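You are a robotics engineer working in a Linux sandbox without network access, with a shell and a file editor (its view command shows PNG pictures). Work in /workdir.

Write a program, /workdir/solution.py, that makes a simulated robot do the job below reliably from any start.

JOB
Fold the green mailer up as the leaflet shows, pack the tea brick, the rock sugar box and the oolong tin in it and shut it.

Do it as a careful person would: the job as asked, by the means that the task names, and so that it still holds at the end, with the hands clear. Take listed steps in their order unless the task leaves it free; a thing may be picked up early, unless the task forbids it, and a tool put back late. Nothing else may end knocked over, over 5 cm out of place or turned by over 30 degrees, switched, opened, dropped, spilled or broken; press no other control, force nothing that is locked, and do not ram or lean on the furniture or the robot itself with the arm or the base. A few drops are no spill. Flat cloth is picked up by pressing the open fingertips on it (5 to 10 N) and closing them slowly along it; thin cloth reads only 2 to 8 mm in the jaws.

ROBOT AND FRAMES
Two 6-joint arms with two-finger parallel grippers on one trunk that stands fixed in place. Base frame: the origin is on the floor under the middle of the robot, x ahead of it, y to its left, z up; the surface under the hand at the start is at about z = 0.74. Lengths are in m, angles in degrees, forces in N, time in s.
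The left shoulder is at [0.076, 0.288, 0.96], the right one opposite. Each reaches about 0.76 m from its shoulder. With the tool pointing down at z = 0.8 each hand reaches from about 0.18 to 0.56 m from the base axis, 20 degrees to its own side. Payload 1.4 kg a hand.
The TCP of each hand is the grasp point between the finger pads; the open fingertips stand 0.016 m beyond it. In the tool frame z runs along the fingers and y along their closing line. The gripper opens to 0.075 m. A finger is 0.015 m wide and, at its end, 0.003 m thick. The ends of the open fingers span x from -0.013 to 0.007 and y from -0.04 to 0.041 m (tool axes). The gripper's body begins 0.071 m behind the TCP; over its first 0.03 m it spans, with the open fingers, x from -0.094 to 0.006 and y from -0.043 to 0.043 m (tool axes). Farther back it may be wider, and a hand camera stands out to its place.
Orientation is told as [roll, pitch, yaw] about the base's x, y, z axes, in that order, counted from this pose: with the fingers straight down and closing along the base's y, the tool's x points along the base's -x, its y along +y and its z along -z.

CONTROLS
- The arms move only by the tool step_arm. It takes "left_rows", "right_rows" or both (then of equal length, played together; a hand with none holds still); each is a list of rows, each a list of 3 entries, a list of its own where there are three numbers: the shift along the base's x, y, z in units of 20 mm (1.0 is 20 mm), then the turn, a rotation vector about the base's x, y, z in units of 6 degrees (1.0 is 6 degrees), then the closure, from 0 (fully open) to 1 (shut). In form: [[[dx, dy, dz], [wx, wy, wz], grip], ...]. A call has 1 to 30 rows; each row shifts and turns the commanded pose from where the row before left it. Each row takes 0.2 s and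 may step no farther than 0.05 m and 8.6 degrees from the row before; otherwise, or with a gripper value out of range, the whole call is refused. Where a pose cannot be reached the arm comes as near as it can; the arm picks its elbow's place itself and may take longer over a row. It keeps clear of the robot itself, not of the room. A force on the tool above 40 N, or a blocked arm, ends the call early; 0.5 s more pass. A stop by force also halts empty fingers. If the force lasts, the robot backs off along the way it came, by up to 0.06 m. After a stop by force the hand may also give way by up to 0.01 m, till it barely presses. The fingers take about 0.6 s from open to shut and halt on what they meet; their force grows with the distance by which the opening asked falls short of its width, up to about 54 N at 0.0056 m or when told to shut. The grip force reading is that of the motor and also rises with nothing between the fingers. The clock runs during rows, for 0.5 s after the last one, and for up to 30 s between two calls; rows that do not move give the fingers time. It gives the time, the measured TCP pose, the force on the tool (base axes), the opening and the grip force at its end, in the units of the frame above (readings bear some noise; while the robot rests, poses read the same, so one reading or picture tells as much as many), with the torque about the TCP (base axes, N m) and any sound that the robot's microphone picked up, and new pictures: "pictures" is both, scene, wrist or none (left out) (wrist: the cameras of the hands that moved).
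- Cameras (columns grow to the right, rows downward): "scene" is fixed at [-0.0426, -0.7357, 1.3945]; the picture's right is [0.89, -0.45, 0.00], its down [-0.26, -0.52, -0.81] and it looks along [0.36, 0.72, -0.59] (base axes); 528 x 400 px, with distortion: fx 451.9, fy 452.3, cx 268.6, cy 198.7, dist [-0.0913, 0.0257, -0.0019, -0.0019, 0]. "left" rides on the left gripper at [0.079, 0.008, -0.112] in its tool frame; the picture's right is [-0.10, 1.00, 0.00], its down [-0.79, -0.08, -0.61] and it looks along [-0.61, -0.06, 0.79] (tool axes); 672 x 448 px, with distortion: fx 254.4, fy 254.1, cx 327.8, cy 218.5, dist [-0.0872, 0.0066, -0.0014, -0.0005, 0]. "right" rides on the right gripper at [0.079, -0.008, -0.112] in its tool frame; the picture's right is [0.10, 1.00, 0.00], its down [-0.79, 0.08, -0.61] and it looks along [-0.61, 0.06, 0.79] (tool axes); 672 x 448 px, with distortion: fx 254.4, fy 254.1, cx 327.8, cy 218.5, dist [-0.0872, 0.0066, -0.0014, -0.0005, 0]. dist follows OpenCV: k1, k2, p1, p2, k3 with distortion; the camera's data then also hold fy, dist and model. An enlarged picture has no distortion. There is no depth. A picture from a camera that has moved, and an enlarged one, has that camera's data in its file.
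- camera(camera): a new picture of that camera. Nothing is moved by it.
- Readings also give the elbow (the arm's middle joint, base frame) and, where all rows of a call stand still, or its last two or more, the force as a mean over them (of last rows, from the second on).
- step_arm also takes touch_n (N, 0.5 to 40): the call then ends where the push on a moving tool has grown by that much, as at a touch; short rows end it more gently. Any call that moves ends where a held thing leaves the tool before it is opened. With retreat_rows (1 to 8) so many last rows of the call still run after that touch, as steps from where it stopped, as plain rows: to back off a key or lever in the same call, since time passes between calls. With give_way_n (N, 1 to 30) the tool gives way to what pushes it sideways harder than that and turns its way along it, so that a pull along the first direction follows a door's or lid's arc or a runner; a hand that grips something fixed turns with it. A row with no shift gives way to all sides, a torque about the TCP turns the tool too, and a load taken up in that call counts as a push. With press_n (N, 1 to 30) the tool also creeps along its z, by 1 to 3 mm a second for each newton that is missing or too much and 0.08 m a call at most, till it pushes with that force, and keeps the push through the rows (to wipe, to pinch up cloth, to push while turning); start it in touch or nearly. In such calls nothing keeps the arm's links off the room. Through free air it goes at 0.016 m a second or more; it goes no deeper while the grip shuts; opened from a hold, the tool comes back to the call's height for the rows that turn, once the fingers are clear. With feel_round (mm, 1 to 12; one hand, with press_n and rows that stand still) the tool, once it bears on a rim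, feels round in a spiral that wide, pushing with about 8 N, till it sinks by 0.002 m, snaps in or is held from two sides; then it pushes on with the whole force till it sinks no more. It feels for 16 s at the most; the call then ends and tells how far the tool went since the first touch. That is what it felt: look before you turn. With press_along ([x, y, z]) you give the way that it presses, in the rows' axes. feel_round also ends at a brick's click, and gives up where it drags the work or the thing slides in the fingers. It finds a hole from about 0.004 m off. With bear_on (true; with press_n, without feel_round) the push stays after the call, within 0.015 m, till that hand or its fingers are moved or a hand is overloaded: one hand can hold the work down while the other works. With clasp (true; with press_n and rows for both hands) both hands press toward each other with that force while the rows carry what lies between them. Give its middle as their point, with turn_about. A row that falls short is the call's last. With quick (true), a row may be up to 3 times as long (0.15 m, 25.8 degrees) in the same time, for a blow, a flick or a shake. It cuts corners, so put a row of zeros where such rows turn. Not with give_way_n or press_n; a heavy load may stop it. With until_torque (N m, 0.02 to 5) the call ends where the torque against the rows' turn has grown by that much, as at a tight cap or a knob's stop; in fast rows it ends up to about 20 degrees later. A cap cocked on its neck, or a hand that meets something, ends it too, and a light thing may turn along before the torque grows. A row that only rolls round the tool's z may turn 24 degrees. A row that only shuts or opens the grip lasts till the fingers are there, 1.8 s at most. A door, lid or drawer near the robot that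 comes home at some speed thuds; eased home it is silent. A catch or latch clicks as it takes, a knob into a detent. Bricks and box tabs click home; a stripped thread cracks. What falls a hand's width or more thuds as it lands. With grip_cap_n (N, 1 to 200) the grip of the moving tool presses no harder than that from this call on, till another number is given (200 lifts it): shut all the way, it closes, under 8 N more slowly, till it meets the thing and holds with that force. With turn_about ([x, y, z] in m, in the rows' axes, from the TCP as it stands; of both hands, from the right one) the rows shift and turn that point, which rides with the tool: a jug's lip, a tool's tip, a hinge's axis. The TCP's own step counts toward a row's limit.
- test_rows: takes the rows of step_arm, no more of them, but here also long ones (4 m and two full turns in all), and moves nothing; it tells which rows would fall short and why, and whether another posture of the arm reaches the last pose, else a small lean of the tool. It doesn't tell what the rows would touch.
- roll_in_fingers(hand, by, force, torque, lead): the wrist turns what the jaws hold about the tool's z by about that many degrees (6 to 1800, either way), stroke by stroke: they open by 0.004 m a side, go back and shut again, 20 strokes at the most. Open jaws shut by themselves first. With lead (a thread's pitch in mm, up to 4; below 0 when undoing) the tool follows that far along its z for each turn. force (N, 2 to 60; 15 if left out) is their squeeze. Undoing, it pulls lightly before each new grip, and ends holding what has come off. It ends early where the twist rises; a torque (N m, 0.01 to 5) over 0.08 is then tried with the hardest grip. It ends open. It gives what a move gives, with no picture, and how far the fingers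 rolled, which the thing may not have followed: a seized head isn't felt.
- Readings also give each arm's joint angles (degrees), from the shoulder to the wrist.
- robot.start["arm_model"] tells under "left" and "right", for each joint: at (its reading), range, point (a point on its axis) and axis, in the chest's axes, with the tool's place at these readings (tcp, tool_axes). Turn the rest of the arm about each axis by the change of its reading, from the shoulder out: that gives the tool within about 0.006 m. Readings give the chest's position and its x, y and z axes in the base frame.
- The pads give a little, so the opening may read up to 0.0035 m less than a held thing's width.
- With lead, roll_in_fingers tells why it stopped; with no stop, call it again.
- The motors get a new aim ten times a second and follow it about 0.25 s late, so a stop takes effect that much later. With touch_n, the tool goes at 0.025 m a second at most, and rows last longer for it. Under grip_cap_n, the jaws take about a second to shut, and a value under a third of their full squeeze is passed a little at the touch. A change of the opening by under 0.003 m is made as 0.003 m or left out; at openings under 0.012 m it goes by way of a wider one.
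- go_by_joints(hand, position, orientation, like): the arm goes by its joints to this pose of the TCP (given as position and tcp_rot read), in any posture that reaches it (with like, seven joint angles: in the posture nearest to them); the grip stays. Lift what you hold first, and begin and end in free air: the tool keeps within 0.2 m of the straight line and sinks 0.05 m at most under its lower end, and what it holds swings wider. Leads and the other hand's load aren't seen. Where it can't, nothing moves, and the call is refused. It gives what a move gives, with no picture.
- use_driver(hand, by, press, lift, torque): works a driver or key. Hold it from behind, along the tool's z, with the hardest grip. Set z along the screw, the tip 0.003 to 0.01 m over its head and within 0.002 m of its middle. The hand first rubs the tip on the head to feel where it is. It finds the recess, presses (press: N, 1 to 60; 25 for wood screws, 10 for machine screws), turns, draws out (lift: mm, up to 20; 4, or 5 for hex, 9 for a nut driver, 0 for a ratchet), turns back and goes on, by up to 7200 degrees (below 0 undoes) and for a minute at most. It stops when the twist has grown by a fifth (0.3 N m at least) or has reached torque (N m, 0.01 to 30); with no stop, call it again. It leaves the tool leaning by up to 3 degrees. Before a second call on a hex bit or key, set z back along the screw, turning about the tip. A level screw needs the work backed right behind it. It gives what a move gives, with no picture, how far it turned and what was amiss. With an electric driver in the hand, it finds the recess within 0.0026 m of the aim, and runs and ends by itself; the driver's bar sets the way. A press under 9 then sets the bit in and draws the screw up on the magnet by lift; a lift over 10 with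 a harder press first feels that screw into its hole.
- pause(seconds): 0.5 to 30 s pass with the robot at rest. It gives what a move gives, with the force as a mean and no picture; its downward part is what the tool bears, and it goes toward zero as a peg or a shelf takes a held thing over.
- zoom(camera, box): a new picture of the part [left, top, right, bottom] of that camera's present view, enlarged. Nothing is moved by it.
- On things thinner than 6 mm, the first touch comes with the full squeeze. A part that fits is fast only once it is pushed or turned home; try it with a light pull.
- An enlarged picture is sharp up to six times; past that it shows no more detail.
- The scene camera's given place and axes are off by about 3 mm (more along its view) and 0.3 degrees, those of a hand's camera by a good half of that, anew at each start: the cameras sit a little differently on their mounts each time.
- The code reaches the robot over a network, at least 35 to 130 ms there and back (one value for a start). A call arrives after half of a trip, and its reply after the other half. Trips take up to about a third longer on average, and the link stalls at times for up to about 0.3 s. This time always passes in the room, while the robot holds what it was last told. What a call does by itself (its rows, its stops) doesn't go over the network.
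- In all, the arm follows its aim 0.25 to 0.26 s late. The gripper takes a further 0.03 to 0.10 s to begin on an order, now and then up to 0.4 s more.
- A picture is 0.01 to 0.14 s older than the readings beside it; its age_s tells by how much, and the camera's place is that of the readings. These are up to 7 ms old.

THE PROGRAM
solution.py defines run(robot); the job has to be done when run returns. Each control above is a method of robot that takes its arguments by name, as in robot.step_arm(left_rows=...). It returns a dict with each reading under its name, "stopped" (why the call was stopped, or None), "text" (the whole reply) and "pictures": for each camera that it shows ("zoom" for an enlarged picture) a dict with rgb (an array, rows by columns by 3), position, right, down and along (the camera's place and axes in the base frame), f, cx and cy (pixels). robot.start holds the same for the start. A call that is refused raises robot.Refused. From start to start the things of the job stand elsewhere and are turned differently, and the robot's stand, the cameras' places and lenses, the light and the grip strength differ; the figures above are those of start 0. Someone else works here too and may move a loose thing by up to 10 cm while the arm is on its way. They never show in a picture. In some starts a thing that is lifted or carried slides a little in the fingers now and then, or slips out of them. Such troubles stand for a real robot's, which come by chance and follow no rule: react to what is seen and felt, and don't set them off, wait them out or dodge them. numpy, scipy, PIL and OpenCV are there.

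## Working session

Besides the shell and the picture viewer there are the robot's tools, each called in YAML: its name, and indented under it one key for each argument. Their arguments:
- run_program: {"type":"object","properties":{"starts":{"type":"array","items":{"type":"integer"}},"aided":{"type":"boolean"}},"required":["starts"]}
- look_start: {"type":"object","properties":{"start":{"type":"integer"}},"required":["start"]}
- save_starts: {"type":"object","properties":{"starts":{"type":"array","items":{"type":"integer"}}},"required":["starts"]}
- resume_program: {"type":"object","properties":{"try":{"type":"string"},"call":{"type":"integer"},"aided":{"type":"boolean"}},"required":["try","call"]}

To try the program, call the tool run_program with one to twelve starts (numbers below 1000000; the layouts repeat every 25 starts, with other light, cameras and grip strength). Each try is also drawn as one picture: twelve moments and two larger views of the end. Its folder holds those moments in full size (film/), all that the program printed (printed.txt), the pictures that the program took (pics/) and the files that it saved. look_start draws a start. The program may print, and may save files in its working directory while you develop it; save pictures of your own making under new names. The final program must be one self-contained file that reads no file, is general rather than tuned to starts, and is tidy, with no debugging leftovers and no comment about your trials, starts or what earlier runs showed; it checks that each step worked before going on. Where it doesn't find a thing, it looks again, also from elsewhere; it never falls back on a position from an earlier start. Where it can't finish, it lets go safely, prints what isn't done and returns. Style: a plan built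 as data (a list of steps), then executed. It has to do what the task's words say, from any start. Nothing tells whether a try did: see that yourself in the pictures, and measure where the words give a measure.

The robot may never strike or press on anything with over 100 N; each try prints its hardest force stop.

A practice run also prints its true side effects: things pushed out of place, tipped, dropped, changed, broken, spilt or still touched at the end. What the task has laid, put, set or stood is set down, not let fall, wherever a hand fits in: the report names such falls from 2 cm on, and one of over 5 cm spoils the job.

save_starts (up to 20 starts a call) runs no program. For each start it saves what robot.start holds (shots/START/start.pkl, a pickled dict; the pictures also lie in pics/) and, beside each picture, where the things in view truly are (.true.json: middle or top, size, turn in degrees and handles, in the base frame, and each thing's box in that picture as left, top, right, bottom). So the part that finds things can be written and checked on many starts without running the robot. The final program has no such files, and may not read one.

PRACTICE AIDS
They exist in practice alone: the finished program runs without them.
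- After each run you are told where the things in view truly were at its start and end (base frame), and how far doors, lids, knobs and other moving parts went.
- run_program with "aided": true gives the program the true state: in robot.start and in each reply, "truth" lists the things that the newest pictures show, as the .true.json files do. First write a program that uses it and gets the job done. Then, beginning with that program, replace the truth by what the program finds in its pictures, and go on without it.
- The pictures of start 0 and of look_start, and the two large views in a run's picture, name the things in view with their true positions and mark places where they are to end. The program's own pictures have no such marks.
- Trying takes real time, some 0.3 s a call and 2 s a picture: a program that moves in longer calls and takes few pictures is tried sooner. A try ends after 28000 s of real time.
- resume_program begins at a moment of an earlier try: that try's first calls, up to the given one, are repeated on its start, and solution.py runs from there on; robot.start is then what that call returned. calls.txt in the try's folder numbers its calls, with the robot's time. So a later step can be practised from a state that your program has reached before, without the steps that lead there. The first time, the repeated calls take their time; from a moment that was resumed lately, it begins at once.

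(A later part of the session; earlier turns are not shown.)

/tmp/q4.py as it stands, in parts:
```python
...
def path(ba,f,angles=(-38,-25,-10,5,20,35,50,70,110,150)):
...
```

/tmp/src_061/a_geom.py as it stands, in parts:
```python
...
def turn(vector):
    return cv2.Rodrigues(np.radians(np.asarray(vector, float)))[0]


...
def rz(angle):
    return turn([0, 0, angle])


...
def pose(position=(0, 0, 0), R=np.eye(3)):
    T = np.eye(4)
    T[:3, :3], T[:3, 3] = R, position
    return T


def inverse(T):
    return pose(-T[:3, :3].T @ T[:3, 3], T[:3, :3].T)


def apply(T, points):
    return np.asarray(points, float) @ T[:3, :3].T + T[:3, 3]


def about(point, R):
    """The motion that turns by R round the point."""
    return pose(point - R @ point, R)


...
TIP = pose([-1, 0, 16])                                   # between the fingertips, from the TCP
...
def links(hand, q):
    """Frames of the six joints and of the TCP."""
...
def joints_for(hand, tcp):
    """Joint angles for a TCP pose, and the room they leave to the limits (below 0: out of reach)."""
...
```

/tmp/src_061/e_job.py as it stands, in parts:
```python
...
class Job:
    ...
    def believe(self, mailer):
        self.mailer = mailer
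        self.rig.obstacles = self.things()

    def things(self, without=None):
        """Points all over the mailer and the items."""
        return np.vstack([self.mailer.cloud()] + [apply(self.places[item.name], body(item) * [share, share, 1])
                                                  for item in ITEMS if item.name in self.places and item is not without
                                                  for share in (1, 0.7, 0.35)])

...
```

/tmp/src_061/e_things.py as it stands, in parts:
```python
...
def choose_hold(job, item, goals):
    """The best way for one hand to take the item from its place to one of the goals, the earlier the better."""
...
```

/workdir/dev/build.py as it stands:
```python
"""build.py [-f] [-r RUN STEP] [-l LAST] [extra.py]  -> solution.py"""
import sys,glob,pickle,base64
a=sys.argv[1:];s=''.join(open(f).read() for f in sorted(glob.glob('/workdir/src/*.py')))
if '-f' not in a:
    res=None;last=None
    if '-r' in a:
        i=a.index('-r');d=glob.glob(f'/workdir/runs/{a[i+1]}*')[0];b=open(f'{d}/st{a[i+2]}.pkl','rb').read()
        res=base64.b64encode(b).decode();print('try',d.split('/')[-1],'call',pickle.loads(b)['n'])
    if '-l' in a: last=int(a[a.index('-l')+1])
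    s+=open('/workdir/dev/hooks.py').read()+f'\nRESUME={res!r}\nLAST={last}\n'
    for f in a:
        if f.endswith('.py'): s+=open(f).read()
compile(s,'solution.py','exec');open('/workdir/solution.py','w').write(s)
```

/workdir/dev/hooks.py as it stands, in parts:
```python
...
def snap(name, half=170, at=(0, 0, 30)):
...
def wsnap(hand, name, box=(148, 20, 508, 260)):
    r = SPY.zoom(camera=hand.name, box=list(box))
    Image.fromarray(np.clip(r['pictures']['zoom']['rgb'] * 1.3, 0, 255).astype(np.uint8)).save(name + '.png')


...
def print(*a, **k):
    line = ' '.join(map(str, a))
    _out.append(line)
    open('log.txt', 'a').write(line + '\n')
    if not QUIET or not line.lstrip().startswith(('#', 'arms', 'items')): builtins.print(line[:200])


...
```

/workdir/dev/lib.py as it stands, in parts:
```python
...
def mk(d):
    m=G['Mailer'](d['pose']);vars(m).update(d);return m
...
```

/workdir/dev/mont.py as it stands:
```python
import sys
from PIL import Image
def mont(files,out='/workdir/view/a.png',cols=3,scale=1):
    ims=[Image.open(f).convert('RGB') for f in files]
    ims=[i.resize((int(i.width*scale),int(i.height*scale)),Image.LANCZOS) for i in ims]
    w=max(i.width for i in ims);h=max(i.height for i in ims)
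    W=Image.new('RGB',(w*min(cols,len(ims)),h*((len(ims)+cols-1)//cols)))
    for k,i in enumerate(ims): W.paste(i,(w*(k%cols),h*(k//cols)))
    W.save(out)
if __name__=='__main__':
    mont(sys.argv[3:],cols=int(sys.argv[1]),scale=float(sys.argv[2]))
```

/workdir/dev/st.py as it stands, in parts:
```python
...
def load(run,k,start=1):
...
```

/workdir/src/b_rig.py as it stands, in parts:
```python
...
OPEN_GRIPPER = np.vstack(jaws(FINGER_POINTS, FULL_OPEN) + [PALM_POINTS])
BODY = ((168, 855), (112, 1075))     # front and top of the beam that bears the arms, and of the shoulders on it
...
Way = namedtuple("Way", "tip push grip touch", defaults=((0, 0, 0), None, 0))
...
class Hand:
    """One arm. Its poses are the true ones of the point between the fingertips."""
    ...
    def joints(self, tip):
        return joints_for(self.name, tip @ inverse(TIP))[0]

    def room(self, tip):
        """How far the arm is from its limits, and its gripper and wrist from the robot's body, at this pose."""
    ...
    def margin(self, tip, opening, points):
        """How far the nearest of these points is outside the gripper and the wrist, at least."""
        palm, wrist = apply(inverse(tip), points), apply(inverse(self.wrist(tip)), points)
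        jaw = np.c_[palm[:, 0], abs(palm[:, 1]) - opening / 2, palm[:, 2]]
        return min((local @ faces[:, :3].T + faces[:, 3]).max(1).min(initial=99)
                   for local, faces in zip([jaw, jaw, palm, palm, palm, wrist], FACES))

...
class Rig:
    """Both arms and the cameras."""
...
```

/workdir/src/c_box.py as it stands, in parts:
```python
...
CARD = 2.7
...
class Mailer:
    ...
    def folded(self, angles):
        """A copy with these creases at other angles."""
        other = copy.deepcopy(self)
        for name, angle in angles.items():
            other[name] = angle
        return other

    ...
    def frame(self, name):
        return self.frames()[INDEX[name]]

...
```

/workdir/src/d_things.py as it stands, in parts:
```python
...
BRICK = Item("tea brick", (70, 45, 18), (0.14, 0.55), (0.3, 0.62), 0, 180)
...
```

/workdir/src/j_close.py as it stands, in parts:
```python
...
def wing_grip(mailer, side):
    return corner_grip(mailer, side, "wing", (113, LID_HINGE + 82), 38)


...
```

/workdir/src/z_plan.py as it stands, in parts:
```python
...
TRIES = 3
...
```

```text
truly, at the start (base frame, m): green mailer middle [0.404, -0.038, 0.741], turned -138.0 degrees; tea brick middle [0.32, -0.328, 0.749], turned 63.0 degrees; green mailer inside top [0.406, -0.041, 0.743], turned -138.0 degrees; rock sugar box middle [0.447, -0.344, 0.75], turned 16.0 degrees; oolong tin middle [0.413, 0.443, 0.75], turned -146.0 degrees; green mailer front wall middle [0.344, 0.026, 0.741], turned to 0.0 degrees (shut 90.0, open 0.0); green mailer right front ear middle [0.256, -0.056, 0.741], turned to -0.0 degrees (shut 90.0, open 0.0); green mailer right back ear middle [0.373, -0.184, 0.741], turned to 0.0 degrees (shut 90.0, open 0.0); green mailer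 right inner wall middle [0.262, -0.168, 0.741], turned to 0.0 degrees (shut 90.0, open 0.0); green mailer right wall top middle [0.286, -0.146, 0.741], turned to 0.0 degrees (shut 90.0, open 0.0); green mailer right outer wall middle [0.31, -0.124, 0.741], turned to -0.0 degrees (shut 90.0, open 0.0); green mailer right lid wing middle [0.442, -0.241, 0.741], turned to 0.0 degrees (shut 90.0, open 0.0); green mailer left front ear middle [0.434, 0.107, 0.741], turned to -0.0 degrees (shut 90.0, open 0.0); green mailer back wall middle [0.463, -0.103, 0.741], turned to -0.0 degrees (shut 90.0, open 0.0); green mailer lid middle [0.521, -0.167, 0.741], turned to -0.0 degrees (shut 90.0, open 0.0); green mailer left outer wall middle [0.498, 0.048, 0.741], turned to -0.0 degrees (shut 90.0, open 0.0)
truly, at the end (base frame, m): green mailer middle [0.403, 0.014, 0.741], turned -93.0 degrees; tea brick middle [0.399, -0.034, 0.752], turned -3.0 degrees; green mailer inside top [0.407, 0.014, 0.743], turned -93.0 degrees; rock sugar box middle [0.398, 0.01, 0.753], turned -3.0 degrees; oolong tin middle [0.407, 0.057, 0.753], turned 102.0 degrees; green mailer right lid wing middle [0.417, -0.086, 0.847], turned to 54.4 degrees (shut 90.0, open 0.0); green mailer left lid wing middle [0.427, 0.112, 0.847], turned to 55.1 degrees (shut 90.0, open 0.0); green mailer tuck flap middle [0.408, 0.014, 0.929], turned to 0.0 degrees (shut 90.0, open 0.0); green mailer right wall top middle [0.398, -0.081, 0.799], turned to 92.0 degrees (shut 90.0, open 0.0); green mailer left wall top middle [0.407, 0.109, 0.799], turned to 93.2 degrees (shut 90.0, open 0.0); green mailer lid middle [0.439, 0.012, 0.853], turned to 21.0 degrees (shut 90.0, open 0.0); green mailer right inner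 wall middle [0.398, -0.077, 0.771], turned to 87.3 degrees (shut 90.0, open 0.0); green mailer left inner wall middle [0.407, 0.106, 0.771], turned to 86.1 degrees (shut 90.0, open 0.0); green mailer right outer wall middle [0.398, -0.084, 0.771], turned to 89.5 degrees (shut 90.0, open 0.0); green mailer left outer wall middle [0.408, 0.113, 0.771], turned to 89.5 degrees (shut 90.0, open 0.0); green mailer front wall middle [0.344, 0.017, 0.77], turned to 89.8 degrees (shut 90.0, open 0.0)
truly, parts that move: green mailer front wall turns from 90 (shut) to 0 (open) degrees: 0 at the start, 0 to 160.1 on the way, 89.8 at the end; green mailer right front ear turns from 90 (shut) to 0 (open) degrees: -0 at the start, -74.7 to 154.5 on the way, 89.5 at the end; green mailer right back ear turns from 90 (shut) to 0 (open) degrees: 0 at the start, -20.2 to 143.9 on the way, 89.5 at the end; green mailer right inner wall turns from 90 (shut) to 0 (open) degrees: 0 at the start, 0 to 111.2 on the way, 87.3 at the end; green mailer right wall top turns from 90 (shut) to 0 (open) degrees: 0 at the start, 0 to 98.7 on the way, 92 at the end; green mailer right outer wall turns from 90 (shut) to 0 (open) degrees: -0 at the start, -0 to 90.5 on the way, 89.5 at the end; green mailer right lid wing turns from 90 (shut) to 0 (open) degrees: 0 at the start, -4.3 to 94.4 on the way, 54.4 at the end; green mailer left front ear turns from 90 (shut) to 0 (open) degrees: -0 at the start, -74.7 to 161.5 on the way, 89.5 at the end
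pack the rock sugar box: the arm stopped: stopped in row 5 (right hand): the held thing left the tool; the commanded pose is now the measured one
tuck the lid's wings in: a pose is out of reach
tuck the lid's wings in: a pose is out of reach
tuck the lid's wings in: a pose is out of reach
FAILED at 20 tuck the lid's wings in
END fr=90 ba=91 li=21 LFE=90 LBE=90 LW=90 LT=93 LI=86 LG=55 RFE=90 RBE=90 RW=90 RT=92 RI=87 RG=54

start 18: the program ran to its end; ended at 1376 s after 576 calls; force stops 0; side effects: none; picture: runs/071_start18/film.png
truly, at the start (base frame, m): green mailer middle [0.556, 0.166, 0.741], turned 119.0 degrees; tea brick middle [0.461, -0.232, 0.749], turned 132.0 degrees; green mailer inside top [0.552, 0.164, 0.743], turned 119.0 degrees; rock sugar box middle [0.353, -0.258, 0.75], turned 75.0 degrees; oolong tin middle [0.487, 0.45, 0.75], turned 0.0 degrees; green mailer right back ear middle [0.421, 0.229, 0.741], turned to 0.0 degrees (shut 90.0, open 0.0); green mailer right inner wall middle [0.463, 0.333, 0.741], turned to 0.0 degrees (shut 90.0, open 0.0); green mailer right wall top middle [0.478, 0.305, 0.741], turned to 0.0 degrees (shut 90.0, open 0.0); green mailer right lid wing middle [0.35, 0.175, 0.741], turned to 0.0 degrees (shut 90.0, open 0.0); green mailer right outer wall middle [0.494, 0.277, 0.741], turned to -0.0 degrees (shut 90.0, open 0.0); green mailer tuck flap middle [0.331, 0.041, 0.741], turned to -0.0 degrees (shut 90.0, open 0.0); green mailer back wall middle [0.479, 0.123, 0.741], turned to -0.0 degrees (shut 90.0, open 0.0); green mailer left lid wing middle [0.455, -0.014, 0.741], turned to 0.0 degrees (shut 90.0, open 0.0); green mailer lid middle [0.403, 0.081, 0.741], turned to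 -0.0 degrees (shut 90.0, open 0.0); green mailer right front ear middle [0.573, 0.313, 0.741], turned to -0.0 degrees (shut 90.0, open 0.0); green mailer front wall middle [0.633, 0.208, 0.741], turned to 0.0 degrees (shut 90.0, open 0.0)
truly, at the end (base frame, m): green mailer left wall top middle [0.429, 0.106, 0.799], turned to 93.7 degrees (shut 90.0, open 0.0); green mailer right wall top middle [0.444, -0.084, 0.799], turned to 92.4 degrees (shut 90.0, open 0.0); green mailer left outer wall middle [0.428, 0.109, 0.771], turned to 89.5 degrees (shut 90.0, open 0.0); green mailer left lid wing middle [0.429, 0.098, 0.776], turned to 88.9 degrees (shut 90.0, open 0.0); green mailer left inner wall middle [0.429, 0.102, 0.771], turned to 85.6 degrees (shut 90.0, open 0.0); green mailer right outer wall middle [0.444, -0.087, 0.771], turned to 89.5 degrees (shut 90.0, open 0.0); green mailer right lid wing middle [0.443, -0.076, 0.776], turned to 88.9 degrees (shut 90.0, open 0.0); green mailer right inner wall middle [0.444, -0.08, 0.771], turned to 86.9 degrees (shut 90.0, open 0.0); green mailer lid middle [0.437, 0.011, 0.797], turned to 91.1 degrees (shut 90.0, open 0.0); green mailer front wall middle [0.377, 0.006, 0.77], turned to 89.1 degrees (shut 90.0, open 0.0)
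truly, parts that move: green mailer right back ear turns from 90 (shut) to 0 (open) degrees: 0 at the start, -20.7 to 150.5 on the way, 89.5 at the end; green mailer right inner wall turns from 90 (shut) to 0 (open) degrees: 0 at the start, 0 to 109.8 on the way, 86.9 at the end; green mailer right wall top turns from 90 (shut) to 0 (open) degrees: 0 at the start, 0 to 97.8 on the way, 92.4 at the end; green mailer right lid wing turns from 90 (shut) to 0 (open) degrees: 0 at the start, -1.4 to 93.3 on the way, 88.9 at the end; green mailer right outer wall turns from 90 (shut) to 0 (open) degrees: -0 at the start, -0 to 90.5 on the way, 89.5 at the end; green mailer tuck flap turns from 90 (shut) to 0 (open) degrees: -0 at the start, -2.7 to 127.6 on the way, 88.6 at the end; green mailer back wall turns from 90 (shut) to 0 (open) degrees: -0 at the start, -0.1 to 143.9 on the way, 91.3 at the end; green mailer left lid wing turns from 90 (shut) to 0 (open) degrees: 0 at the start, -1.2 to 92.9 on the way, 88.9 at the end
END fr=89 ba=91 li=91 fl=89 LFE=90 LBE=90 LW=90 LT=94 LI=86 LG=89 RFE=90 RBE=90 RW=90 RT=92 RI=87 RG=89

start 19: the program ran to its end; ended at 1245 s after 510 calls; force stops 0; side effects: none; picture: runs/071_start19/film.png
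truly, at the start (base frame, m): green mailer middle [0.47, 0.036, 0.741], turned -160.0 degrees; tea brick middle [0.388, -0.351, 0.749], turned 93.0 degrees; green mailer inside top [0.471, 0.032, 0.743], turned -160.0 degrees; rock sugar box middle [0.477, -0.402, 0.75], turned -62.0 degrees; oolong tin middle [0.354, 0.263, 0.75], turned -151.0 degrees; green mailer right front ear middle [0.327, 0.076, 0.741], turned to -0.0 degrees (shut 90.0, open 0.0); green mailer right lid wing middle [0.427, -0.166, 0.741], turned to 0.0 degrees (shut 90.0, open 0.0); green mailer right outer wall middle [0.35, -0.007, 0.741], turned to -0.0 degrees (shut 90.0, open 0.0); green mailer right back ear middle [0.385, -0.087, 0.741], turned to 0.0 degrees (shut 90.0, open 0.0); green mailer right wall top middle [0.319, -0.018, 0.741], turned to 0.0 degrees (shut 90.0, open 0.0); green mailer front wall middle [0.44, 0.118, 0.741], turned to 0.0 degrees (shut 90.0, open 0.0); green mailer right inner wall middle [0.289, -0.029, 0.741], turned to 0.0 degrees (shut 90.0, open 0.0); green mailer lid middle [0.529, -0.129, 0.741], turned to -0.0 degrees (shut 90.0, open 0.0); green mailer back wall middle [0.5, -0.047, 0.741], turned to -0.0 degrees (shut 90.0, open 0.0); green mailer tuck flap middle [0.557, -0.207, 0.741], turned to -0.0 degrees (shut 90.0, open 0.0); green mailer left front ear middle [0.555, 0.158, 0.741], turned to -0.0 degrees (shut 90.0, open 0.0)
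truly, at the end (base frame, m): green mailer middle [0.409, 0.004, 0.741], turned -105.0 degrees; tea brick middle [0.395, -0.041, 0.752], turned 165.0 degrees; green mailer inside top [0.413, 0.003, 0.743], turned -105.0 degrees; rock sugar box middle [0.408, 0.002, 0.753], turned -15.0 degrees; oolong tin middle [0.422, 0.048, 0.753], turned -82.0 degrees; green mailer right lid wing middle [0.401, -0.097, 0.847], turned to 53.8 degrees (shut 90.0, open 0.0); green mailer left lid wing middle [0.453, 0.095, 0.847], turned to 55.6 degrees (shut 90.0, open 0.0); green mailer tuck flap middle [0.412, 0.004, 0.929], turned to 1.1 degrees (shut 90.0, open 0.0); green mailer left wall top middle [0.433, 0.096, 0.799], turned to 93.7 degrees (shut 90.0, open 0.0); green mailer right wall top middle [0.384, -0.088, 0.799], turned to 92.3 degrees (shut 90.0, open 0.0); green mailer lid middle [0.443, -0.005, 0.852], turned to 21.6 degrees (shut 90.0, open 0.0); green mailer left inner wall middle [0.433, 0.093, 0.771], turned to 85.6 degrees (shut 90.0, open 0.0); green mailer left outer wall middle [0.434, 0.1, 0.771], turned to 89.5 degrees (shut 90.0, open 0.0); green mailer right inner wall middle [0.385, -0.084, 0.771], turned to 87.0 degrees (shut 90.0, open 0.0); green mailer right outer wall middle [0.383, -0.091, 0.771], turned to 89.5 degrees (shut 90.0, open 0.0); green mailer front wall middle [0.352, 0.02, 0.77], turned to 90.2 degrees (shut 90.0, open 0.0)
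truly, parts that move: green mailer right front ear turns from 90 (shut) to 0 (open) degrees: -0 at the start, -72.6 to 154.2 on the way, 89.5 at the end; green mailer right lid wing turns from 90 (shut) to 0 (open) degrees: 0 at the start, -2.3 to 93.5 on the way, 53.8 at the end; green mailer right outer wall turns from 90 (shut) to 0 (open) degrees: -0 at the start, -0 to 90.5 on the way, 89.5 at the end; green mailer right back ear turns from 90 (shut) to 0 (open) degrees: 0 at the start, -20.7 to 149 on the way, 89.5 at the end; green mailer right wall top turns from 90 (shut) to 0 (open) degrees: 0 at the start, 0 to 97.7 on the way, 92.3 at the end; green mailer front wall turns from 90 (shut) to 0 (open) degrees: 0 at the start, 0 to 159.4 on the way, 90.2 at the end; green mailer right inner wall turns from 90 (shut) to 0 (open) degrees: 0 at the start, 0 to 111.1 on the way, 87 at the end; green mailer lid turns from 90 (shut) to 0 (open) degrees: -0 at the start, -5.9 to 39.7 on the way, 21.6 at the end
tuck the lid's wings in: a pose is out of reach
tuck the lid's wings in: a pose is out of reach
tuck the lid's wings in: a pose is out of reach
FAILED at 20 tuck the lid's wings in
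END fr=90 ba=91 li=22 fl=1 LFE=90 LBE=90 LW=90 LT=94 LI=86 LG=56 RFE=90 RBE=90 RW=90 RT=92 RI=87 RG=54

start 20: the program ran to its end; ended at 1181 s after 481 calls; force stops 0; side effects: none; picture: runs/071_start20/film.png
truly, at the start (base frame, m): green mailer middle [0.387, 0.025, 0.741], turned -178.0 degrees; tea brick middle [0.554, -0.354, 0.749], turned 33.0 degrees; green mailer inside top [0.387, 0.021, 0.743], turned -178.0 degrees; rock sugar box middle [0.374, -0.383, 0.75], turned -19.0 degrees; oolong tin middle [0.314, 0.211, 0.75], turned 109.0 degrees; green mailer tuck flap middle [0.395, -0.232, 0.741], turned to -0.0 degrees (shut 90.0, open 0.0); green mailer lid middle [0.392, -0.15, 0.741], turned to -0.0 degrees (shut 90.0, open 0.0); green mailer front wall middle [0.384, 0.112, 0.741], turned to 0.0 degrees (shut 90.0, open 0.0); green mailer right front ear middle [0.263, 0.108, 0.741], turned to -0.0 degrees (shut 90.0, open 0.0); green mailer right outer wall middle [0.26, 0.021, 0.741], turned to -0.0 degrees (shut 90.0, open 0.0); green mailer right lid wing middle [0.284, -0.154, 0.741], turned to 0.0 degrees (shut 90.0, open 0.0); green mailer right wall top middle [0.227, 0.02, 0.741], turned to -0.0 degrees (shut 90.0, open 0.0); green mailer back wall middle [0.39, -0.063, 0.741], turned to -0.0 degrees (shut 90.0, open 0.0); green mailer left lid wing middle [0.501, -0.147, 0.741], turned to 0.0 degrees (shut 90.0, open 0.0); green mailer right inner wall middle [0.195, 0.019, 0.741], turned to -0.0 degrees (shut 90.0, open 0.0); green mailer right back ear middle [0.269, -0.066, 0.741], turned to 0.0 degrees (shut 90.0, open 0.0)
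truly, at the end (base frame, m): green mailer middle [0.414, -0.001, 0.741], turned -103.0 degrees; tea brick middle [0.401, -0.049, 0.752], turned -13.0 degrees; green mailer inside top [0.418, -0.002, 0.743], turned -103.0 degrees; rock sugar box middle [0.411, -0.002, 0.753], turned -15.0 degrees; oolong tin middle [0.429, 0.043, 0.753], turned -155.0 degrees; green mailer left lid wing middle [0.456, 0.091, 0.848], turned to 54.7 degrees (shut 90.0, open 0.0); green mailer right lid wing middle [0.411, -0.103, 0.848], turned to 53.8 degrees (shut 90.0, open 0.0); green mailer tuck flap middle [0.42, -0.002, 0.93], turned to 1.2 degrees (shut 90.0, open 0.0); green mailer left wall top middle [0.436, 0.092, 0.799], turned to 93.6 degrees (shut 90.0, open 0.0); green mailer right wall top middle [0.392, -0.094, 0.799], turned to 91.8 degrees (shut 90.0, open 0.0); green mailer lid middle [0.45, -0.009, 0.853], turned to 20.0 degrees (shut 90.0, open 0.0); green mailer left inner wall middle [0.435, 0.088, 0.771], turned to 85.6 degrees (shut 90.0, open 0.0); green mailer left outer wall middle [0.437, 0.095, 0.771], turned to 89.5 degrees (shut 90.0, open 0.0); green mailer right inner wall middle [0.393, -0.09, 0.771], turned to 87.5 degrees (shut 90.0, open 0.0); green mailer right outer wall middle [0.391, -0.097, 0.771], turned to 89.5 degrees (shut 90.0, open 0.0); green mailer front wall middle [0.356, 0.013, 0.77], turned to 89.9 degrees (shut 90.0, open 0.0)
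truly, parts that move: green mailer tuck flap turns from 90 (shut) to 0 (open) degrees: -0 at the start, -0.5 to 1.7 on the way, 1.2 at the end; green mailer lid turns from 90 (shut) to 0 (open) degrees: -0 at the start, -3.2 to 39.3 on the way, 20 at the end; green mailer front wall turns from 90 (shut) to 0 (open) degrees: 0 at the start, 0 to 159.9 on the way, 89.9 at the end; green mailer right front ear turns from 90 (shut) to 0 (open) degrees: -0 at the start, -73.9 to 155.9 on the way, 89.5 at the end; green mailer right outer wall turns from 90 (shut) to 0 (open) degrees: -0 at the start, -0 to 90.5 on the way, 89.5 at the end; green mailer right lid wing turns from 90 (shut) to 0 (open) degrees: 0 at the start, -3 to 93.3 on the way, 53.8 at the end; green mailer right wall top turns from 90 (shut) to 0 (open) degrees: -0 at the start, -0 to 97.8 on the way, 91.8 at the end; green mailer back wall turns from 90 (shut) to 0 (open) degrees: -0 at the start, -0.1 to 141.2 on the way, 91.1 at the end
tuck the lid's wings in: a pose is out of reach
tuck the lid's wings in: a pose is out of reach
tuck the lid's wings in: a pose is out of reach
FAILED at 20 tuck the lid's wings in
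END fr=90 ba=91 li=20 fl=1 LFE=90 LBE=90 LW=90 LT=94 LI=86 LG=55 RFE=90 RBE=90 RW=90 RT=92 RI=88 RG=54
```

```bash
cd /workdir; cat dev/hooks.py | sed -n 1,181p; cat dev/lib.py
```

```text
# ================================================================ DEV HOOKS
import pickle, base64, time, traceback
from PIL import Image
np.set_printoptions(precision=1, suppress=True, linewidth=200)
TN = {'front': 'front wall', 'back': 'back wall', 'lid': 'lid', 'flap': 'tuck flap'}
for _s in ('left', 'right'):
    TN.update({_s + ' front ear': _s + ' front ear', _s + ' back ear': _s + ' back ear', _s + ' wall': _s + ' outer wall',
               _s + ' top': _s + ' wall top', _s + ' inner': _s + ' inner wall', _s + ' wing': _s + ' lid wing'})
SHORT = {n: ''.join(w[0] for w in n.split()).upper() if ' ' in n else n[:2] for n in TN}
for _s in 'lr': SHORT[('left' if _s == 'l' else 'right') + ' wing'] = _s.upper() + 'G'


class Spy:
    def __init__(s, robot, n):
        s.r, s.n, s.start, s.Refused, s.T, s.fresh = robot, n, robot.start, robot.Refused, {}, set()
        s.take(robot.start)

    def take(s, rep):
        s.last = rep
        t = rep.get('truth') or []
        t = t['things'] if isinstance(t, dict) else t
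        s.fresh = {x['name'].replace('green mailer ', '') for x in t}
        s.T.update({x['name'].replace('green mailer ', ''): x for x in t})

    def __getattr__(s, name):
        def call(**kw):
            s.n += 1
            rep = getattr(s.r, name)(**kw)
            s.take(rep)
            x = [f'{k}: {v}' for k, v in rep.items() if ('reach' in k or k == 'stopped') and v]
            x += [l for l in rep.get('text', '').split('\n') if any(w in l for w in ('click', 'sound', 'heard', 'thud', 'crack'))]
            if x: print(f'  #{s.n}', *[y[:110] for y in x])
            return rep
        return call


def angs(m): return ' '.join(f'{SHORT[n]}={m[n]:.0f}' for n in TN if abs(m[n]) > .9)
def where(m): return f'@{m.pose[0,3]:.0f},{m.pose[1,3]:.0f},{m.yaw:.0f}'


def true_mailer():
    T = SPY.T
    m = copy.deepcopy(JOB.mailer)
    if 'green mailer' in T:
        g = T['green mailer']
        m.pose = pose([g['centre'][0] * 1e3, g['centre'][1] * 1e3, TABLE], rz(g['yaw']))
        m.tilt = g['tilt']
    for n, t in TN.items():
        if t in T: m[n] = T[t]['now']
    for wall, kids in (('back', ['lid', 'left wing', 'right wing', 'left back ear', 'right back ear']), ('front', ['left front ear', 'right front ear'])):
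        kid = next((k for k in kids if TN[k] in SPY.fresh), None)
        if kid and TN[wall] not in SPY.fresh and 'green mailer' in SPY.fresh and not m.tilt and 30 < m[wall] < 110 and m['lid'] < 10:
            o = np.array([c[:2] for c in PANELS[INDEX[kid]].outline]); M = cv2.moments(o.astype(np.float32)); mid = [M['m10'] / M['m00'], M['m01'] / M['m00'], 1.35]
            a = np.arange(30, 110, 1.)
            m[wall] = a[np.argmin([np.linalg.norm(apply(m.folded({wall: x}).frame(kid), mid) - np.array(T[TN[kid]]['centre']) * 1e3) for x in a])]
    return m


def tell(tag=''):
    tag = tag.replace("array", "")
    if 'green mailer' in SPY.T:
        m = true_mailer()
        news = [f'{SHORT[n]}={m[n]:.0f}' for n in TN if abs(m[n] - TOLD.get(n, 0)) > 0.9]
        TOLD.update({n: m[n] for n in TN if abs(m[n] - TOLD.get(n, 0)) > 0.9})
        print(f'#{SPY.n} {tag} T{where(m)}' + f' t{m.tilt}' * bool(m.tilt), *news)
    else:
        print(f'#{SPY.n} {tag}')


def titems(tag=''):
    if 'green mailer' not in SPY.T: return
    L = inverse(true_mailer().level())
    print('   items', tag, *[f"{it.name.split()[-1]}{apply(L, np.array(SPY.T[it.name]['centre']) * 1e3)}y{wrap(SPY.T[it.name]['yaw'] - true_mailer().yaw, 180):.0f}t{SPY.T[it.name].get('tilt')}"
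                             for it in ITEMS if it.name in SPY.T and np.linalg.norm(apply(L, np.array(SPY.T[it.name]['centre']) * 1e3)) < 150])


def snap(name, half=170, at=(0, 0, 30)):
    sc = SPY.camera(camera='scene')['pictures']['scene'] if 'scene' not in CAMS else CAMS['scene']
    CAMS['scene'] = sc
    v = View(sc, camera_pose(sc), (1, 1)); p = apply(JOB.mailer.level(), at); u = v.pixels(p)
    h = half * sc['f'] / np.linalg.norm(p - v.pose[:3, 3])
    r = SPY.zoom(camera='scene', box=[int(max(0, u[0] - h)), int(max(0, u[1] - h * .75)), int(min(528, u[0] + h)), int(min(400, u[1] + h * .75))])
    Image.fromarray(np.clip(r['pictures']['zoom']['rgb'] * 1.3, 0, 255).astype(np.uint8)).save(name + '.png')


def wsnap(hand, name, box=(148, 20, 508, 260)):
    r = SPY.zoom(camera=hand.name, box=list(box))
    Image.fromarray(np.clip(r['pictures']['zoom']['rgb'] * 1.3, 0, 255).astype(np.uint8)).save(name + '.png')


CAMS = {}
TOLD = {}
USE_TRUTH = False
_look, _solve = Job.look, solve_arms


def solve_arms(rounds):
    r = _solve(rounds); print('arms', *[v[0] for v in r[0].values()], 'misfit %.2f' % r[2], len(rounds[-1][1])); return r


def dev_look(self, unsure=None, **k):
    a = (); k['unsure'] = unsure
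    if 'MOCK' in globals():
        for n, (lo, hi) in (k.get('unsure') or {}).items(): self.mailer[n] = (lo + hi) / 2 if not lo <= self.mailer[n] <= hi or self.mailer[n] == 0 else self.mailer[n]
        for n in ('front', 'back'):
            if self.mailer[n] > 70: self.mailer[n] = 88
        return self.believe(self.mailer)
    before = copy.deepcopy(self.mailer)
    log = []
    view = self.rig.view
    self.rig.view = lambda *b, **c: log.append(view(*b, **c)) or log[-1]
    try:
        fit = _look(self, *a, **k)
    except Trouble:
        if not USE_TRUTH: raise
        fit = None; print('LOOK FAILED')
    finally:
        del self.rig.view
        t = true_mailer() if 'green mailer' in SPY.T else None
        pickle.dump(dict(before=vars(before), args=(k.get('unsure'), k.get('shift', 4)), truth=t and vars(t), views=[(v.picture, v.pose, v.doubt, v.blind > 0) for v in log]), open(f'look{SPY.n}.pkl', 'wb'))
    if t and fit:
        m = fit.mailer
        bad = ' '.join(f'{SHORT[n]}:{m[n]:.0f}/{t[n]:.0f}' for n in TN if abs(m[n] - t[n]) > (3 if n in (k.get('unsure') or {}) else 7))
        print(f'#{SPY.n} look s{fit.support} m{fit.misfit:.2f} d', (m.pose - t.pose)[:2, 3], '%.1f' % wrap(m.yaw - t.yaw), bad)
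    if USE_TRUTH:
        if fit and np.linalg.norm((fit.mailer.pose - t.pose)[:2, 3]) < 20: t.pose = fit.mailer.pose
        self.believe(t)
    return fit


Job.look = dev_look


def freeze(job, k):
    d = {key: v for key, v in vars(job).items() if key not in ('rig', 'mailer', 'rounds')}
    return dict(k=k, n=SPY.n, job=d, mailer=vars(job.mailer), hands=[dict(vars(h), way=tuple(h.way)) for h in job.rig.hands],
                rounds=[(b, [tuple(s) for s in ss]) for b, ss in job.rounds], T=SPY.T)


import sys, builtins
QUIET = True
_out = []


def print(*a, **k):
    line = ' '.join(map(str, a))
    _out.append(line)
    open('log.txt', 'a').write(line + '\n')
    if not QUIET or not line.lstrip().startswith(('#', 'arms', 'items')): builtins.print(line[:200])


def run(robot):
    global SPY, JOB
    st = pickle.loads(base64.b64decode(RESUME)) if RESUME else None
    SPY = Spy(robot, st['n'] if st else 0)
    if st:
        fake = dict(position=[0, 0, 0], right=[1, 0, 0], down=[0, 1, 0], along=[0, 0, 1])
        SPY.start = dict(SPY.pause(seconds=0.5), pictures=dict(left=fake, right=fake))
    JOB = job = Job(SPY)
    first = 0
    if st:
        first = st['k']; vars(job).update(st['job']); vars(job.mailer).update(st['mailer'])
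        for h, d in zip(job.rig.hands, st['hands']): vars(h).update(d, way=Way(*d['way']))
        job.rounds = [(b, [Sighting(*s) for s in ss]) for b, ss in st['rounds']]
        SPY.T = st['T'] | SPY.T
        job.believe(job.mailer)
    if 'patch' in globals(): patch(job)
    for k, step in list(enumerate(PLAN))[first:LAST]:
        t0 = time.process_time()
        try:
            ok = perform(job, step)
        except Exception:
            print(traceback.format_exc()[-700:]); ok = False
        tell(f'[{k}] {step.what} ({time.process_time() - t0:.0f}s) {where(job.mailer)} |')
        if 'pack' in step.what or 'flap' in step.what: titems()
        if not ok:
            print('FAILED at', k, step.what); break
        pickle.dump(freeze(job, k + 1), open(f'st{k + 1}.pkl', 'wb'))
    if 'green mailer' in SPY.T: print('END', angs(true_mailer()))
"""G = all names of the program (offline); load_look(path), load_job(run,k)"""
import glob,pickle,numpy as np,copy
np.set_printoptions(precision=1,suppress=True,linewidth=200)
G={}
exec(''.join(open(f).read() for f in sorted(glob.glob('/workdir/src/*.py'))),G)
def mk(d):
    m=G['Mailer'](d['pose']);vars(m).update(d);return m
def load_look(p):
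    d=pickle.load(open(p,'rb'));vs=[]
    for pic,where,doubt,blind in d['views']:
        v=G['View'](pic,where,doubt);v.blind=blind.astype(np.float32);vs.append(v)
    return mk(d['before']),d['args'],d['truth'] and mk(d['truth']),vs
class NS: pass
def bare_job(m):
    j=NS();j.mailer=m;j.rig=NS();H={}
    for n in G['HANDS']:
        h=G['Hand'].__new__(G['Hand']);h.name=n;h.side=G['SIDE'][n];h.offset=np.zeros(6);h.opening=3;H[n]=h
    j.rig.left,j.rig.right=H['left'],H['right'];j.rig.hands=[H['left'],H['right']]
    j.rig.other=lambda h:H['right'] if h is H['left'] else H['left'];return j
```

```bash
cd /workdir && tail -32 runs/071_start9/log.txt | cut -c1-260; echo; tail -40 runs/071_start5/log.txt | cut -c1-260
```

```text
#413 hover [ 1.8 -0.8  0. ] -0.1 T@423,-10,-89
#418 gripped 44.6 of 45 [-2.   1.6 -2.1] T@423,-10,-89
#429 down [-2.7 -0.8 -1.7] T@423,-10,-89
#436 seen [50.3  3.3  2.7] T@423,-10,-89
#436 [17] pack the tea brick (1s) @425,-6,-89 | T@423,-10,-89
   items  brick[52.   0.1 12. ]y-90t0
#442 hover [3.3 2.1 0. ] -0.1 T@423,-10,-89
#446 gripped 41.5 of 42 [-1.3  0.9 -1. ] T@423,-10,-89
#455 down [-1.4 -1.3 -1.2] T@423,-10,-89
#460 seen [-0.1  7.4  2.7] T@423,-10,-89
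#460 [18] pack the rock sugar box (1s) @425,-6,-89 | T@423,-10,-89
   items  brick[52.   0.1 12. ]y-90t0 box[ 1.1  4.  13. ]y-90t0
#465 hover [-3.2 -0.1  0. ] -0.0 T@423,-10,-89
#469 gripped 52.1 of 53 [-0.6 -0.5 -2.6] T@423,-10,-89
#479 down [-2.4  0.9 -2.1] T@423,-10,-89
#484 seen [-46.4   9.1   2.7] T@423,-10,-89
#484 [19] pack the oolong tin (1s) @425,-6,-89 | T@423,-10,-89
   items  brick[52.   0.1 12. ]y-90t0 box[ 3.1  3.9 13. ]y-90t0 tin[-43.9   5.8  13. ]y74t0
#493 turned T@421,-10,-90 LG=92 RG=90
#494 carried [-2.6  3.2 -2.2] [-4.2  1.7 -4.4] T@420,-11,-89 li=39 RG=92
tuck the lid's wings in: a pose is out of reach
#507 look s549 m0.28 d [1.8 4. ] 0.7 
#515 turned T@417,-13,-89 ba=91 li=21 LG=91
#516 carried [-0.7  1.8  2.6] [-3.2  1.4 -3.3] T@418,-13,-89 li=40 LG=93 RG=93
tuck the lid's wings in: a pose is out of reach
#529 look s561 m0.26 d [1.3 2.9] 0.1 
#537 turned T@414,-20,-88 li=18 LG=91
#538 carried [-1.   1.9 -0.2] [-1.8  1.4 -3.4] T@414,-20,-88 li=40 LG=92
tuck the lid's wings in: a pose is out of reach
#544 [20] tuck the lid's wings in (16s) @416,-14,-88 | T@412,-19,-89 li=21 LG=54 RG=54
FAILED at 20 tuck the lid's wings in
END fr=90 ba=91 li=21 LFE=90 LBE=90 LW=90 LT=94 LI=86 LG=54 RFE=90 RBE=90 RW=90 RT=92 RI=88 RG=54

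#347 rolled 13.0 [-34.2   3.    1.3] 8.5 T@425,1,-89 RT=80 RI=101
#349 open T@425,1,-89 fr=88 RI=99
#350 up [-1.   2.1 -1.3] T@425,1,-89 fr=89 RG=-1
#352 free T@425,1,-89
#357 look s512 m0.16 d [ 2.  -1.4] -0.0 fr:85/89 LFE:73/82 RFE:77/90 RBE:82/90
#362 ridge [-2.4  2.8 -3.1] T@425,1,-89 fr=88 RT=94 RI=86
#365 [14] roll the right side wall over till it clicks (5s) @427,-0,-89 | T@425,1,-89 fr=89 ba=91 RT=93
#374 under T@420,1,-89 t1 fr=90
#377 170 T@420,-1,-89 ba=87 LFE=90 LBE=90 LW=90 LT=64 LI=13
#388 squared [ 0.2  0.7 -0.6] T@420,0,-89 t1 LT=69 LI=10 RI=87
#389 205 [-0.3 -0.3  0.9] T@420,0,-89 t1 LW=85 LT=92 LI=20
#390 230 [-1.4  0.4 -1.4] T@420,0,-89 LW=90 LT=99 LI=39
#392 raised [-32.1  17.5  12.1] T@420,-1,-89 t1 LW=89 LI=55
#393 shut 8.5 [-30.8   6.3  13.7] T@420,-4,-89 LW=90 LT=71 LI=109
#395 rolled 9.7 [-32.6   6.4  11.8] 4.4 T@420,-4,-89 LT=76 LI=104
  #396 heard: click, click
#396 rolled 13.3 [-32.9   4.9  11.5] 9.1 T@420,-4,-89 LT=80 LI=100
  #397 stopped: stopped in row 2 (left hand): the force on the tool passed its limit at 40 N (the readings are from a
#398 open T@422,-4,-89 ba=89 LI=99
#399 up [ 1.8 -2.4 -0.1] T@422,-4,-89 fr=92
#401 free T@422,-4,-89
#406 look s474 m0.26 d [1.1 0. ] -0.3 LBE:82/90
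#412 ridge [-4.4 -1.9 -0.6] T@422,-4,-89 fr=90 LT=94 LI=86
#415 [15] roll the left side wall over till it clicks (3s) @423,-4,-89 | T@422,-4,-89 LT=93
#415 [16] set the box straight (0s) @423,-4,-89 | T@422,-4,-89
#420 hover [-0.6 -0.6  0. ] -1.0 T@422,-4,-89
#425 gripped 66.8 of 45 [13.4  2.1 13.6] T@422,-4,-89
pack the tea brick: the tea brick isn't in the jaws
#435 look s459 m0.28 d [1.  0.5] -0.3 
#442 hover [-0.9  0.4  0. ] 0.1 T@422,-4,-89
#447 gripped 66.8 of 45 [12.8  2.  14. ] T@422,-4,-89
pack the tea brick: the tea brick isn't in the jaws
#457 look s460 m0.28 d [1.4 0.5] -0.3 
#464 hover [-1.4  0.2  0. ] -0.2 T@422,-4,-89
#469 gripped 66.8 of 45 [13.   3.1 13.3] T@422,-4,-89
pack the tea brick: the tea brick isn't in the jaws
#474 [17] pack the tea brick (2s) @423,-3,-89 | T@422,-4,-89
   items 
FAILED at 17 pack the tea brick
END fr=90 ba=89 LFE=90 LBE=90 LW=90 LT=93 LI=86 RFE=90 RBE=90 RW=90 RT=92 RI=87 RG=-1
```

```bash
cd /workdir && ls runs/071_start5/ runs/071_start5/film; grep -n "" runs/071_start5/calls.txt | sed -n 418,428p | cut -c1-400; grep -n "hover\|gripped\|down \|\[2\]" runs/071_start5/log.txt | head -20; ls runs/071_start5/pics | tail -24
```

```text
runs/071_start5/:
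calls.txt
film
film.png
log.txt
look103.pkl
look113.pkl
look123.pkl
look133.pkl
look183.pkl
look197.pkl
look213.pkl
look227.pkl
look242.pkl
look255.pkl
look266.pkl
look280.pkl
look293.pkl
look307.pkl
look320.pkl
look357.pkl
look406.pkl
look435.pkl
look457.pkl
pics
printed.txt
solution.py
st1.pkl
st10.pkl
st11.pkl
st12.pkl
st13.pkl
st14.pkl
st15.pkl
st16.pkl
st17.pkl
st2.pkl
st3.pkl
st4.pkl
st5.pkl
st6.pkl
st7.pkl
st8.pkl
st9.pkl

runs/071_start5/film:
00_0s.png
01_48s.png
02_116s.png
03_185s.png
04_266s.png
05_417s.png
06_564s.png
07_679s.png
08_768s.png
09_854s.png
10_1017s.png
11_1131s.png
418:418 1052.8 s step_arm
419:419 1053.8 s step_arm
420:420 1054.0 s camera
421:421 1055.3 s step_arm
422:422 1056.4 s step_arm
423:423 1057.4 s step_arm
424:424 1058.4 s step_arm
425:425 1059.8 s step_arm
426:426 1061.7 s step_arm
427:427 1063.2 s step_arm
428:428 1064.3 s pause
4:#44 hover [ 4.9 -9.   0. ] -0.2 T@377,-43,-78
5:#46 hover [-0.2 -1.6  0. ] 0.3 T@377,-43,-78
6:#49 gripped 41.5 of 42 [-0.5  0.8 -1.6] T@377,-43,-78
7:#57 down [-4.1  0.5 -2.7] T@377,-43,-78
8:#65 hover [ 2.  -1.4  0. ] -0.0 T@377,-43,-78
9:#69 gripped 52.4 of 53 [-1.1  0.3 -1.5] T@377,-43,-78
10:#78 down [-4.7 -0.6 -1.5] T@377,-43,-78
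11:#85 hover [ 3.5 -7.6  0. ] 0.4 T@377,-43,-78
12:#88 gripped 44.7 of 45 [-2.  -1.5 -1.3] T@377,-43,-78
13:#96 down [-1.9  0.6 -0.3] T@377,-43,-78
14:#99 [2] set aside what is in the way (1s) @382,-44,-79 | T@377,-43,-78
87:#420 hover [-0.6 -0.6  0. ] -1.0 T@422,-4,-89
88:#425 gripped 66.8 of 45 [13.4  2.1 13.6] T@422,-4,-89
91:#442 hover [-0.9  0.4  0. ] 0.1 T@422,-4,-89
92:#447 gripped 66.8 of 45 [12.8  2.  14. ] T@422,-4,-89
95:#464 hover [-1.4  0.2  0. ] -0.2 T@422,-4,-89
96:#469 gripped 66.8 of 45 [13.   3.1 13.3] T@422,-4,-89
454_scene.json
454_scene.png
468_right.json
468_right.png
482_left.json
482_left.png
483_right.json
483_right.png
484_scene.json
484_scene.png
486_right.json
486_right.png
491_right.json
491_right.png
504_left.json
504_left.png
505_right.json
505_right.png
506_scene.json
506_scene.png
508_right.json
508_right.png
513_right.json
513_right.png
```

```bash
cd /workdir && cat > /tmp/t5.py <<'E'
import sys;sys.path.insert(0,'dev')
from lib import *
globals().update(G)
def load_job(run,k):
    st=pickle.load(open(f'runs/{run}/st{k}.pkl','rb'))
    j=Job.__new__(Job);vars(j).update(st['job']);j.mailer=mk(st['mailer']);r=j.rig=Rig.__new__(Rig);r.hands=[]
    for d in st['hands']:
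        h=Hand.__new__(Hand);vars(h).update(d,way=Way(*d['way']));r.hands.append(h)
    r.left,r.right=r.hands;r.clicks=0;j.believe(j.mailer);return j
if __name__=='__main__':
    j=load_job('071_start5',17)
    level=j.mailer.level()
    print({k:v[:3,3] for k,v in j.places.items()})
    h=choose_hold(j,BRICK,[level @ pose([49, a, CARD], rz(90)) for a in (0, 6)])
    print(h.hand.name,h.merit,h.pick.round(2), h.hand.joints(h.pick), h.hand.room(h.pick), h.hand.offset)
    np.set_printoptions(precision=2);print(h.pick[:3,:3])
    th=j.things(without=BRICK);print(h.hand.margin(h.pick,67,th))
E
python3 /tmp/t5.py; sed -n '/^def load_job/,/return j/p' /tmp/t5.py | sed 's/Job\./G["Job"]./;s/(Job)/(G["Job"])/;s/Rig\./G["Rig"]./;s/(Rig)/(G["Rig"])/;s/Hand\./G["Hand"]./;s/(Hand)/(G["Hand"])/;s/Way(/G["Way"](/' > /tmp/lj.py; echo >> dev/lib.py; cat /tmp/lj.py >> dev/lib.py; python3 dev/mont.py 2 1 runs/071_start5/pics/468_right.png runs/071_start5/film/11_1131s.png
```

```text
{'rock sugar box': array([ 390., -375.,  740.]), 'oolong tin': array([390., 375., 740.]), 'tea brick': array([ 495., -375.,  740.])}
right -17.5 [[  -0.9    0.     0.5  496. ]
 [   0.     1.     0.  -375. ]
 [  -0.5    0.    -0.9  746.5]
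 [   0.     0.     0.     1. ]] [-11.2  36.3 114.3  -1.1  84.3  -9.6] 60.679752124009184 [-0.5  0.5 -0.2 -1.  -0.6  1.8]
[[-0.86  0.    0.52]
 [ 0.    1.    0.  ]
 [-0.52  0.   -0.86]]
36.833302442513514
```

View /workdir/view/a.png

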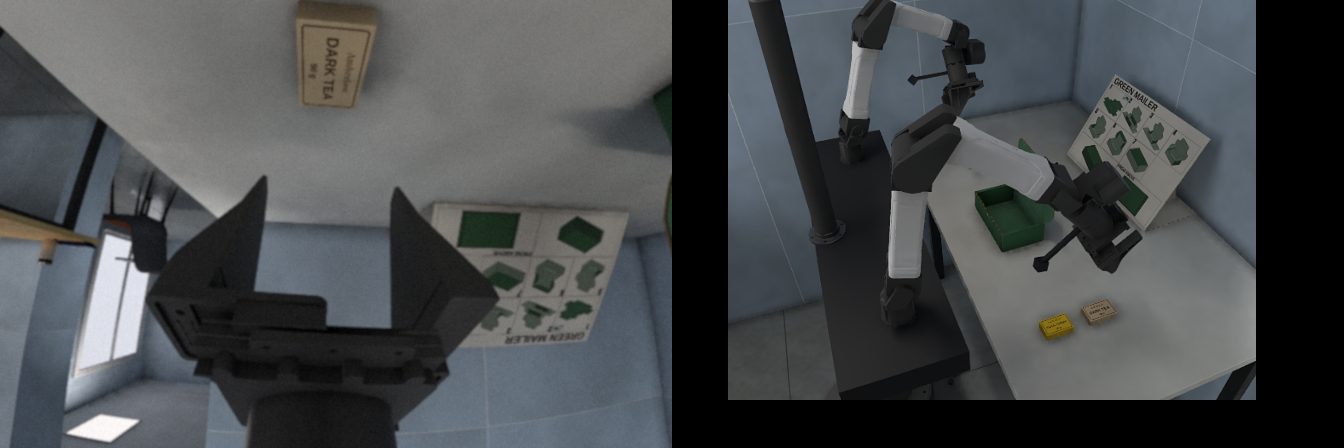

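```bash
cd /workdir && cat > /tmp/t6.py <<'E'
import sys;sys.path.insert(0,'dev')
from lib import *
globals().update(G)
for run in ('071_start9','071_start11','071_start17','071_start19','071_start20','071_start13','071_start6'):
    j=load_job(run,20);m=j.mailer
    out=[]
    for hand in j.rig.hands:
        trial = m.folded({f"{hand.name} wing": 95, "lid": 40})
        tip, splay = wing_grip(trial, hand.name), 3 * hand.side * trial.frame("lid")[:3, 2]
        tip=about(tip[:3, 3], turn(splay)) @ tip
        axes=trial.frame('lid')[:3,:3]
        clear = pose(axes @ [0, 32, 14]) @ tip
        for t in (tip,clear,pose([0,75*hand.side,0])@clear):
            q, room = joints_for(hand.name, t @ inverse(TIP))
            frames = links(hand.name, q - hand.offset)
            P=np.vstack([apply(frames[-1] @ TIP, OPEN_GRIPPER)] + [F[:3, 3] - 48 for F in frames[3:5]]);x,_,z=P.T
            b=[np.maximum(x - front, z - top).min() / 2 for front, top in BODY]
            k=np.maximum(x - BODY[1][0], z - BODY[1][1]).argmin()
            out.append(f'{hand.name[0]} j{room:.0f} b{b[0]:.0f},{b[1]:.0f} {P[k].round()} {k-len(P)}')
    print(run,m.pose[:2,3],round(m.yaw),*out,sep='\n   ')
E
python3 /tmp/t6.py
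cat > /tmp/p1.py <<'E'
QUIET=False;TRIES=1
_rel=release
def release(job,hold):
    wsnap(hold.hand,'w',box=(100,0,560,300))
    p=apply(inverse(JOB.mailer.level()),hold.hand.tip[:3,3]);snap('s',200,p+[0,0,60])
    print(hold.hand.q,hold.hand.goal-hold.hand.offset,SPY.T['tea brick'])
    _rel(job,hold)
E
python3 dev/build.py -r 071_start5 17 -l 18 /tmp/p1.py
```

```text
071_start9
   [425.2  -5.9]
   -89
   l j22 b15,21 [154.  81. 905.] -2
   l j22 b19,8 [129.  83. 925.] -2
   l j8 b19,3 [117. 151. 918.] -2
   r j17 b14,18 [ 149. -198.  904.] -2
   r j19 b19,5 [ 123. -203.  922.] -2
   r j6 b19,-1 [ 110. -267.  917.] -2
071_start11
   [420.6   7.9]
   -89
   l j17 b11,16 [144.  98. 902.] -2
   l j18 b16,3 [119. 100. 921.] -2
   l j5 b16,-3 [106. 167. 914.] -2
   r j18 b12,17 [ 145. -179.  902.] -2
   r j20 b17,4 [ 119. -182.  920.] -2
   r j7 b18,-1 [ 109. -250.  914.] -2
071_start17
   [424.9  -1.2]
   -90
   l j18 b16,22 [155.  93. 900.] -2
   l j20 b16,9 [129.  95. 919.] -2
   l j7 b16,2 [116. 161. 913.] -2
   r j17 b11,16 [ 144. -183.  901.] -2
   r j19 b16,3 [ 118. -187.  919.] -2
   r j6 b18,-1 [ 109. -254.  913.] -2
071_start19
   [424.9   8.5]
   -90
   l j19 b15,18 [148.  96. 907.] -2
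   l j19 b20,5 [122. 100. 925.] -2
   l j6 b22,-0 [111. 166. 919.] -2
   r j22 b16,22 [ 156. -176.  906.] -2
   r j22 b22,9 [ 130. -179.  925.] -2
   r j8 b21,3 [ 119. -246.  919.] -2
071_start20
   [427.4   4.5]
   -89
   l j20 b15,18 [149.  91. 907.] -2
   l j20 b21,6 [123.  94. 925.] -2
   l j7 b22,-0 [112. 161. 918.] -2
   r j19 b16,21 [ 153. -182.  904.] -2
   r j21 b23,7 [ 127. -187.  922.] -2
   r j8 b22,2 [ 117. -253.  917.] -2
071_start13
   [427.    9.2]
   -89
   l j19 b17,21 [154.  96. 905.] -2
   l j19 b22,8 [128.  98. 924.] -2
   l j6 b21,2 [116. 164. 918.] -2
   r j20 b16,21 [ 154. -176.  904.] -2
   r j22 b21,8 [ 128. -180.  923.] -2
   r j8 b21,3 [ 119. -247.  917.] -2
071_start6
   [428.7   6.3]
   -91
   l j18 b16,21 [154.  94. 904.] -2
   l j19 b20,8 [127.  98. 922.] -2
   l j6 b20,2 [117. 164. 916.] -2
   r j22 b19,25 [ 161. -179.  903.] -2
   r j23 b18,12 [ 135. -180.  922.] -2
   r j9 b18,5 [ 123. -248.  917.] -2
try 071_start5 call 415
```

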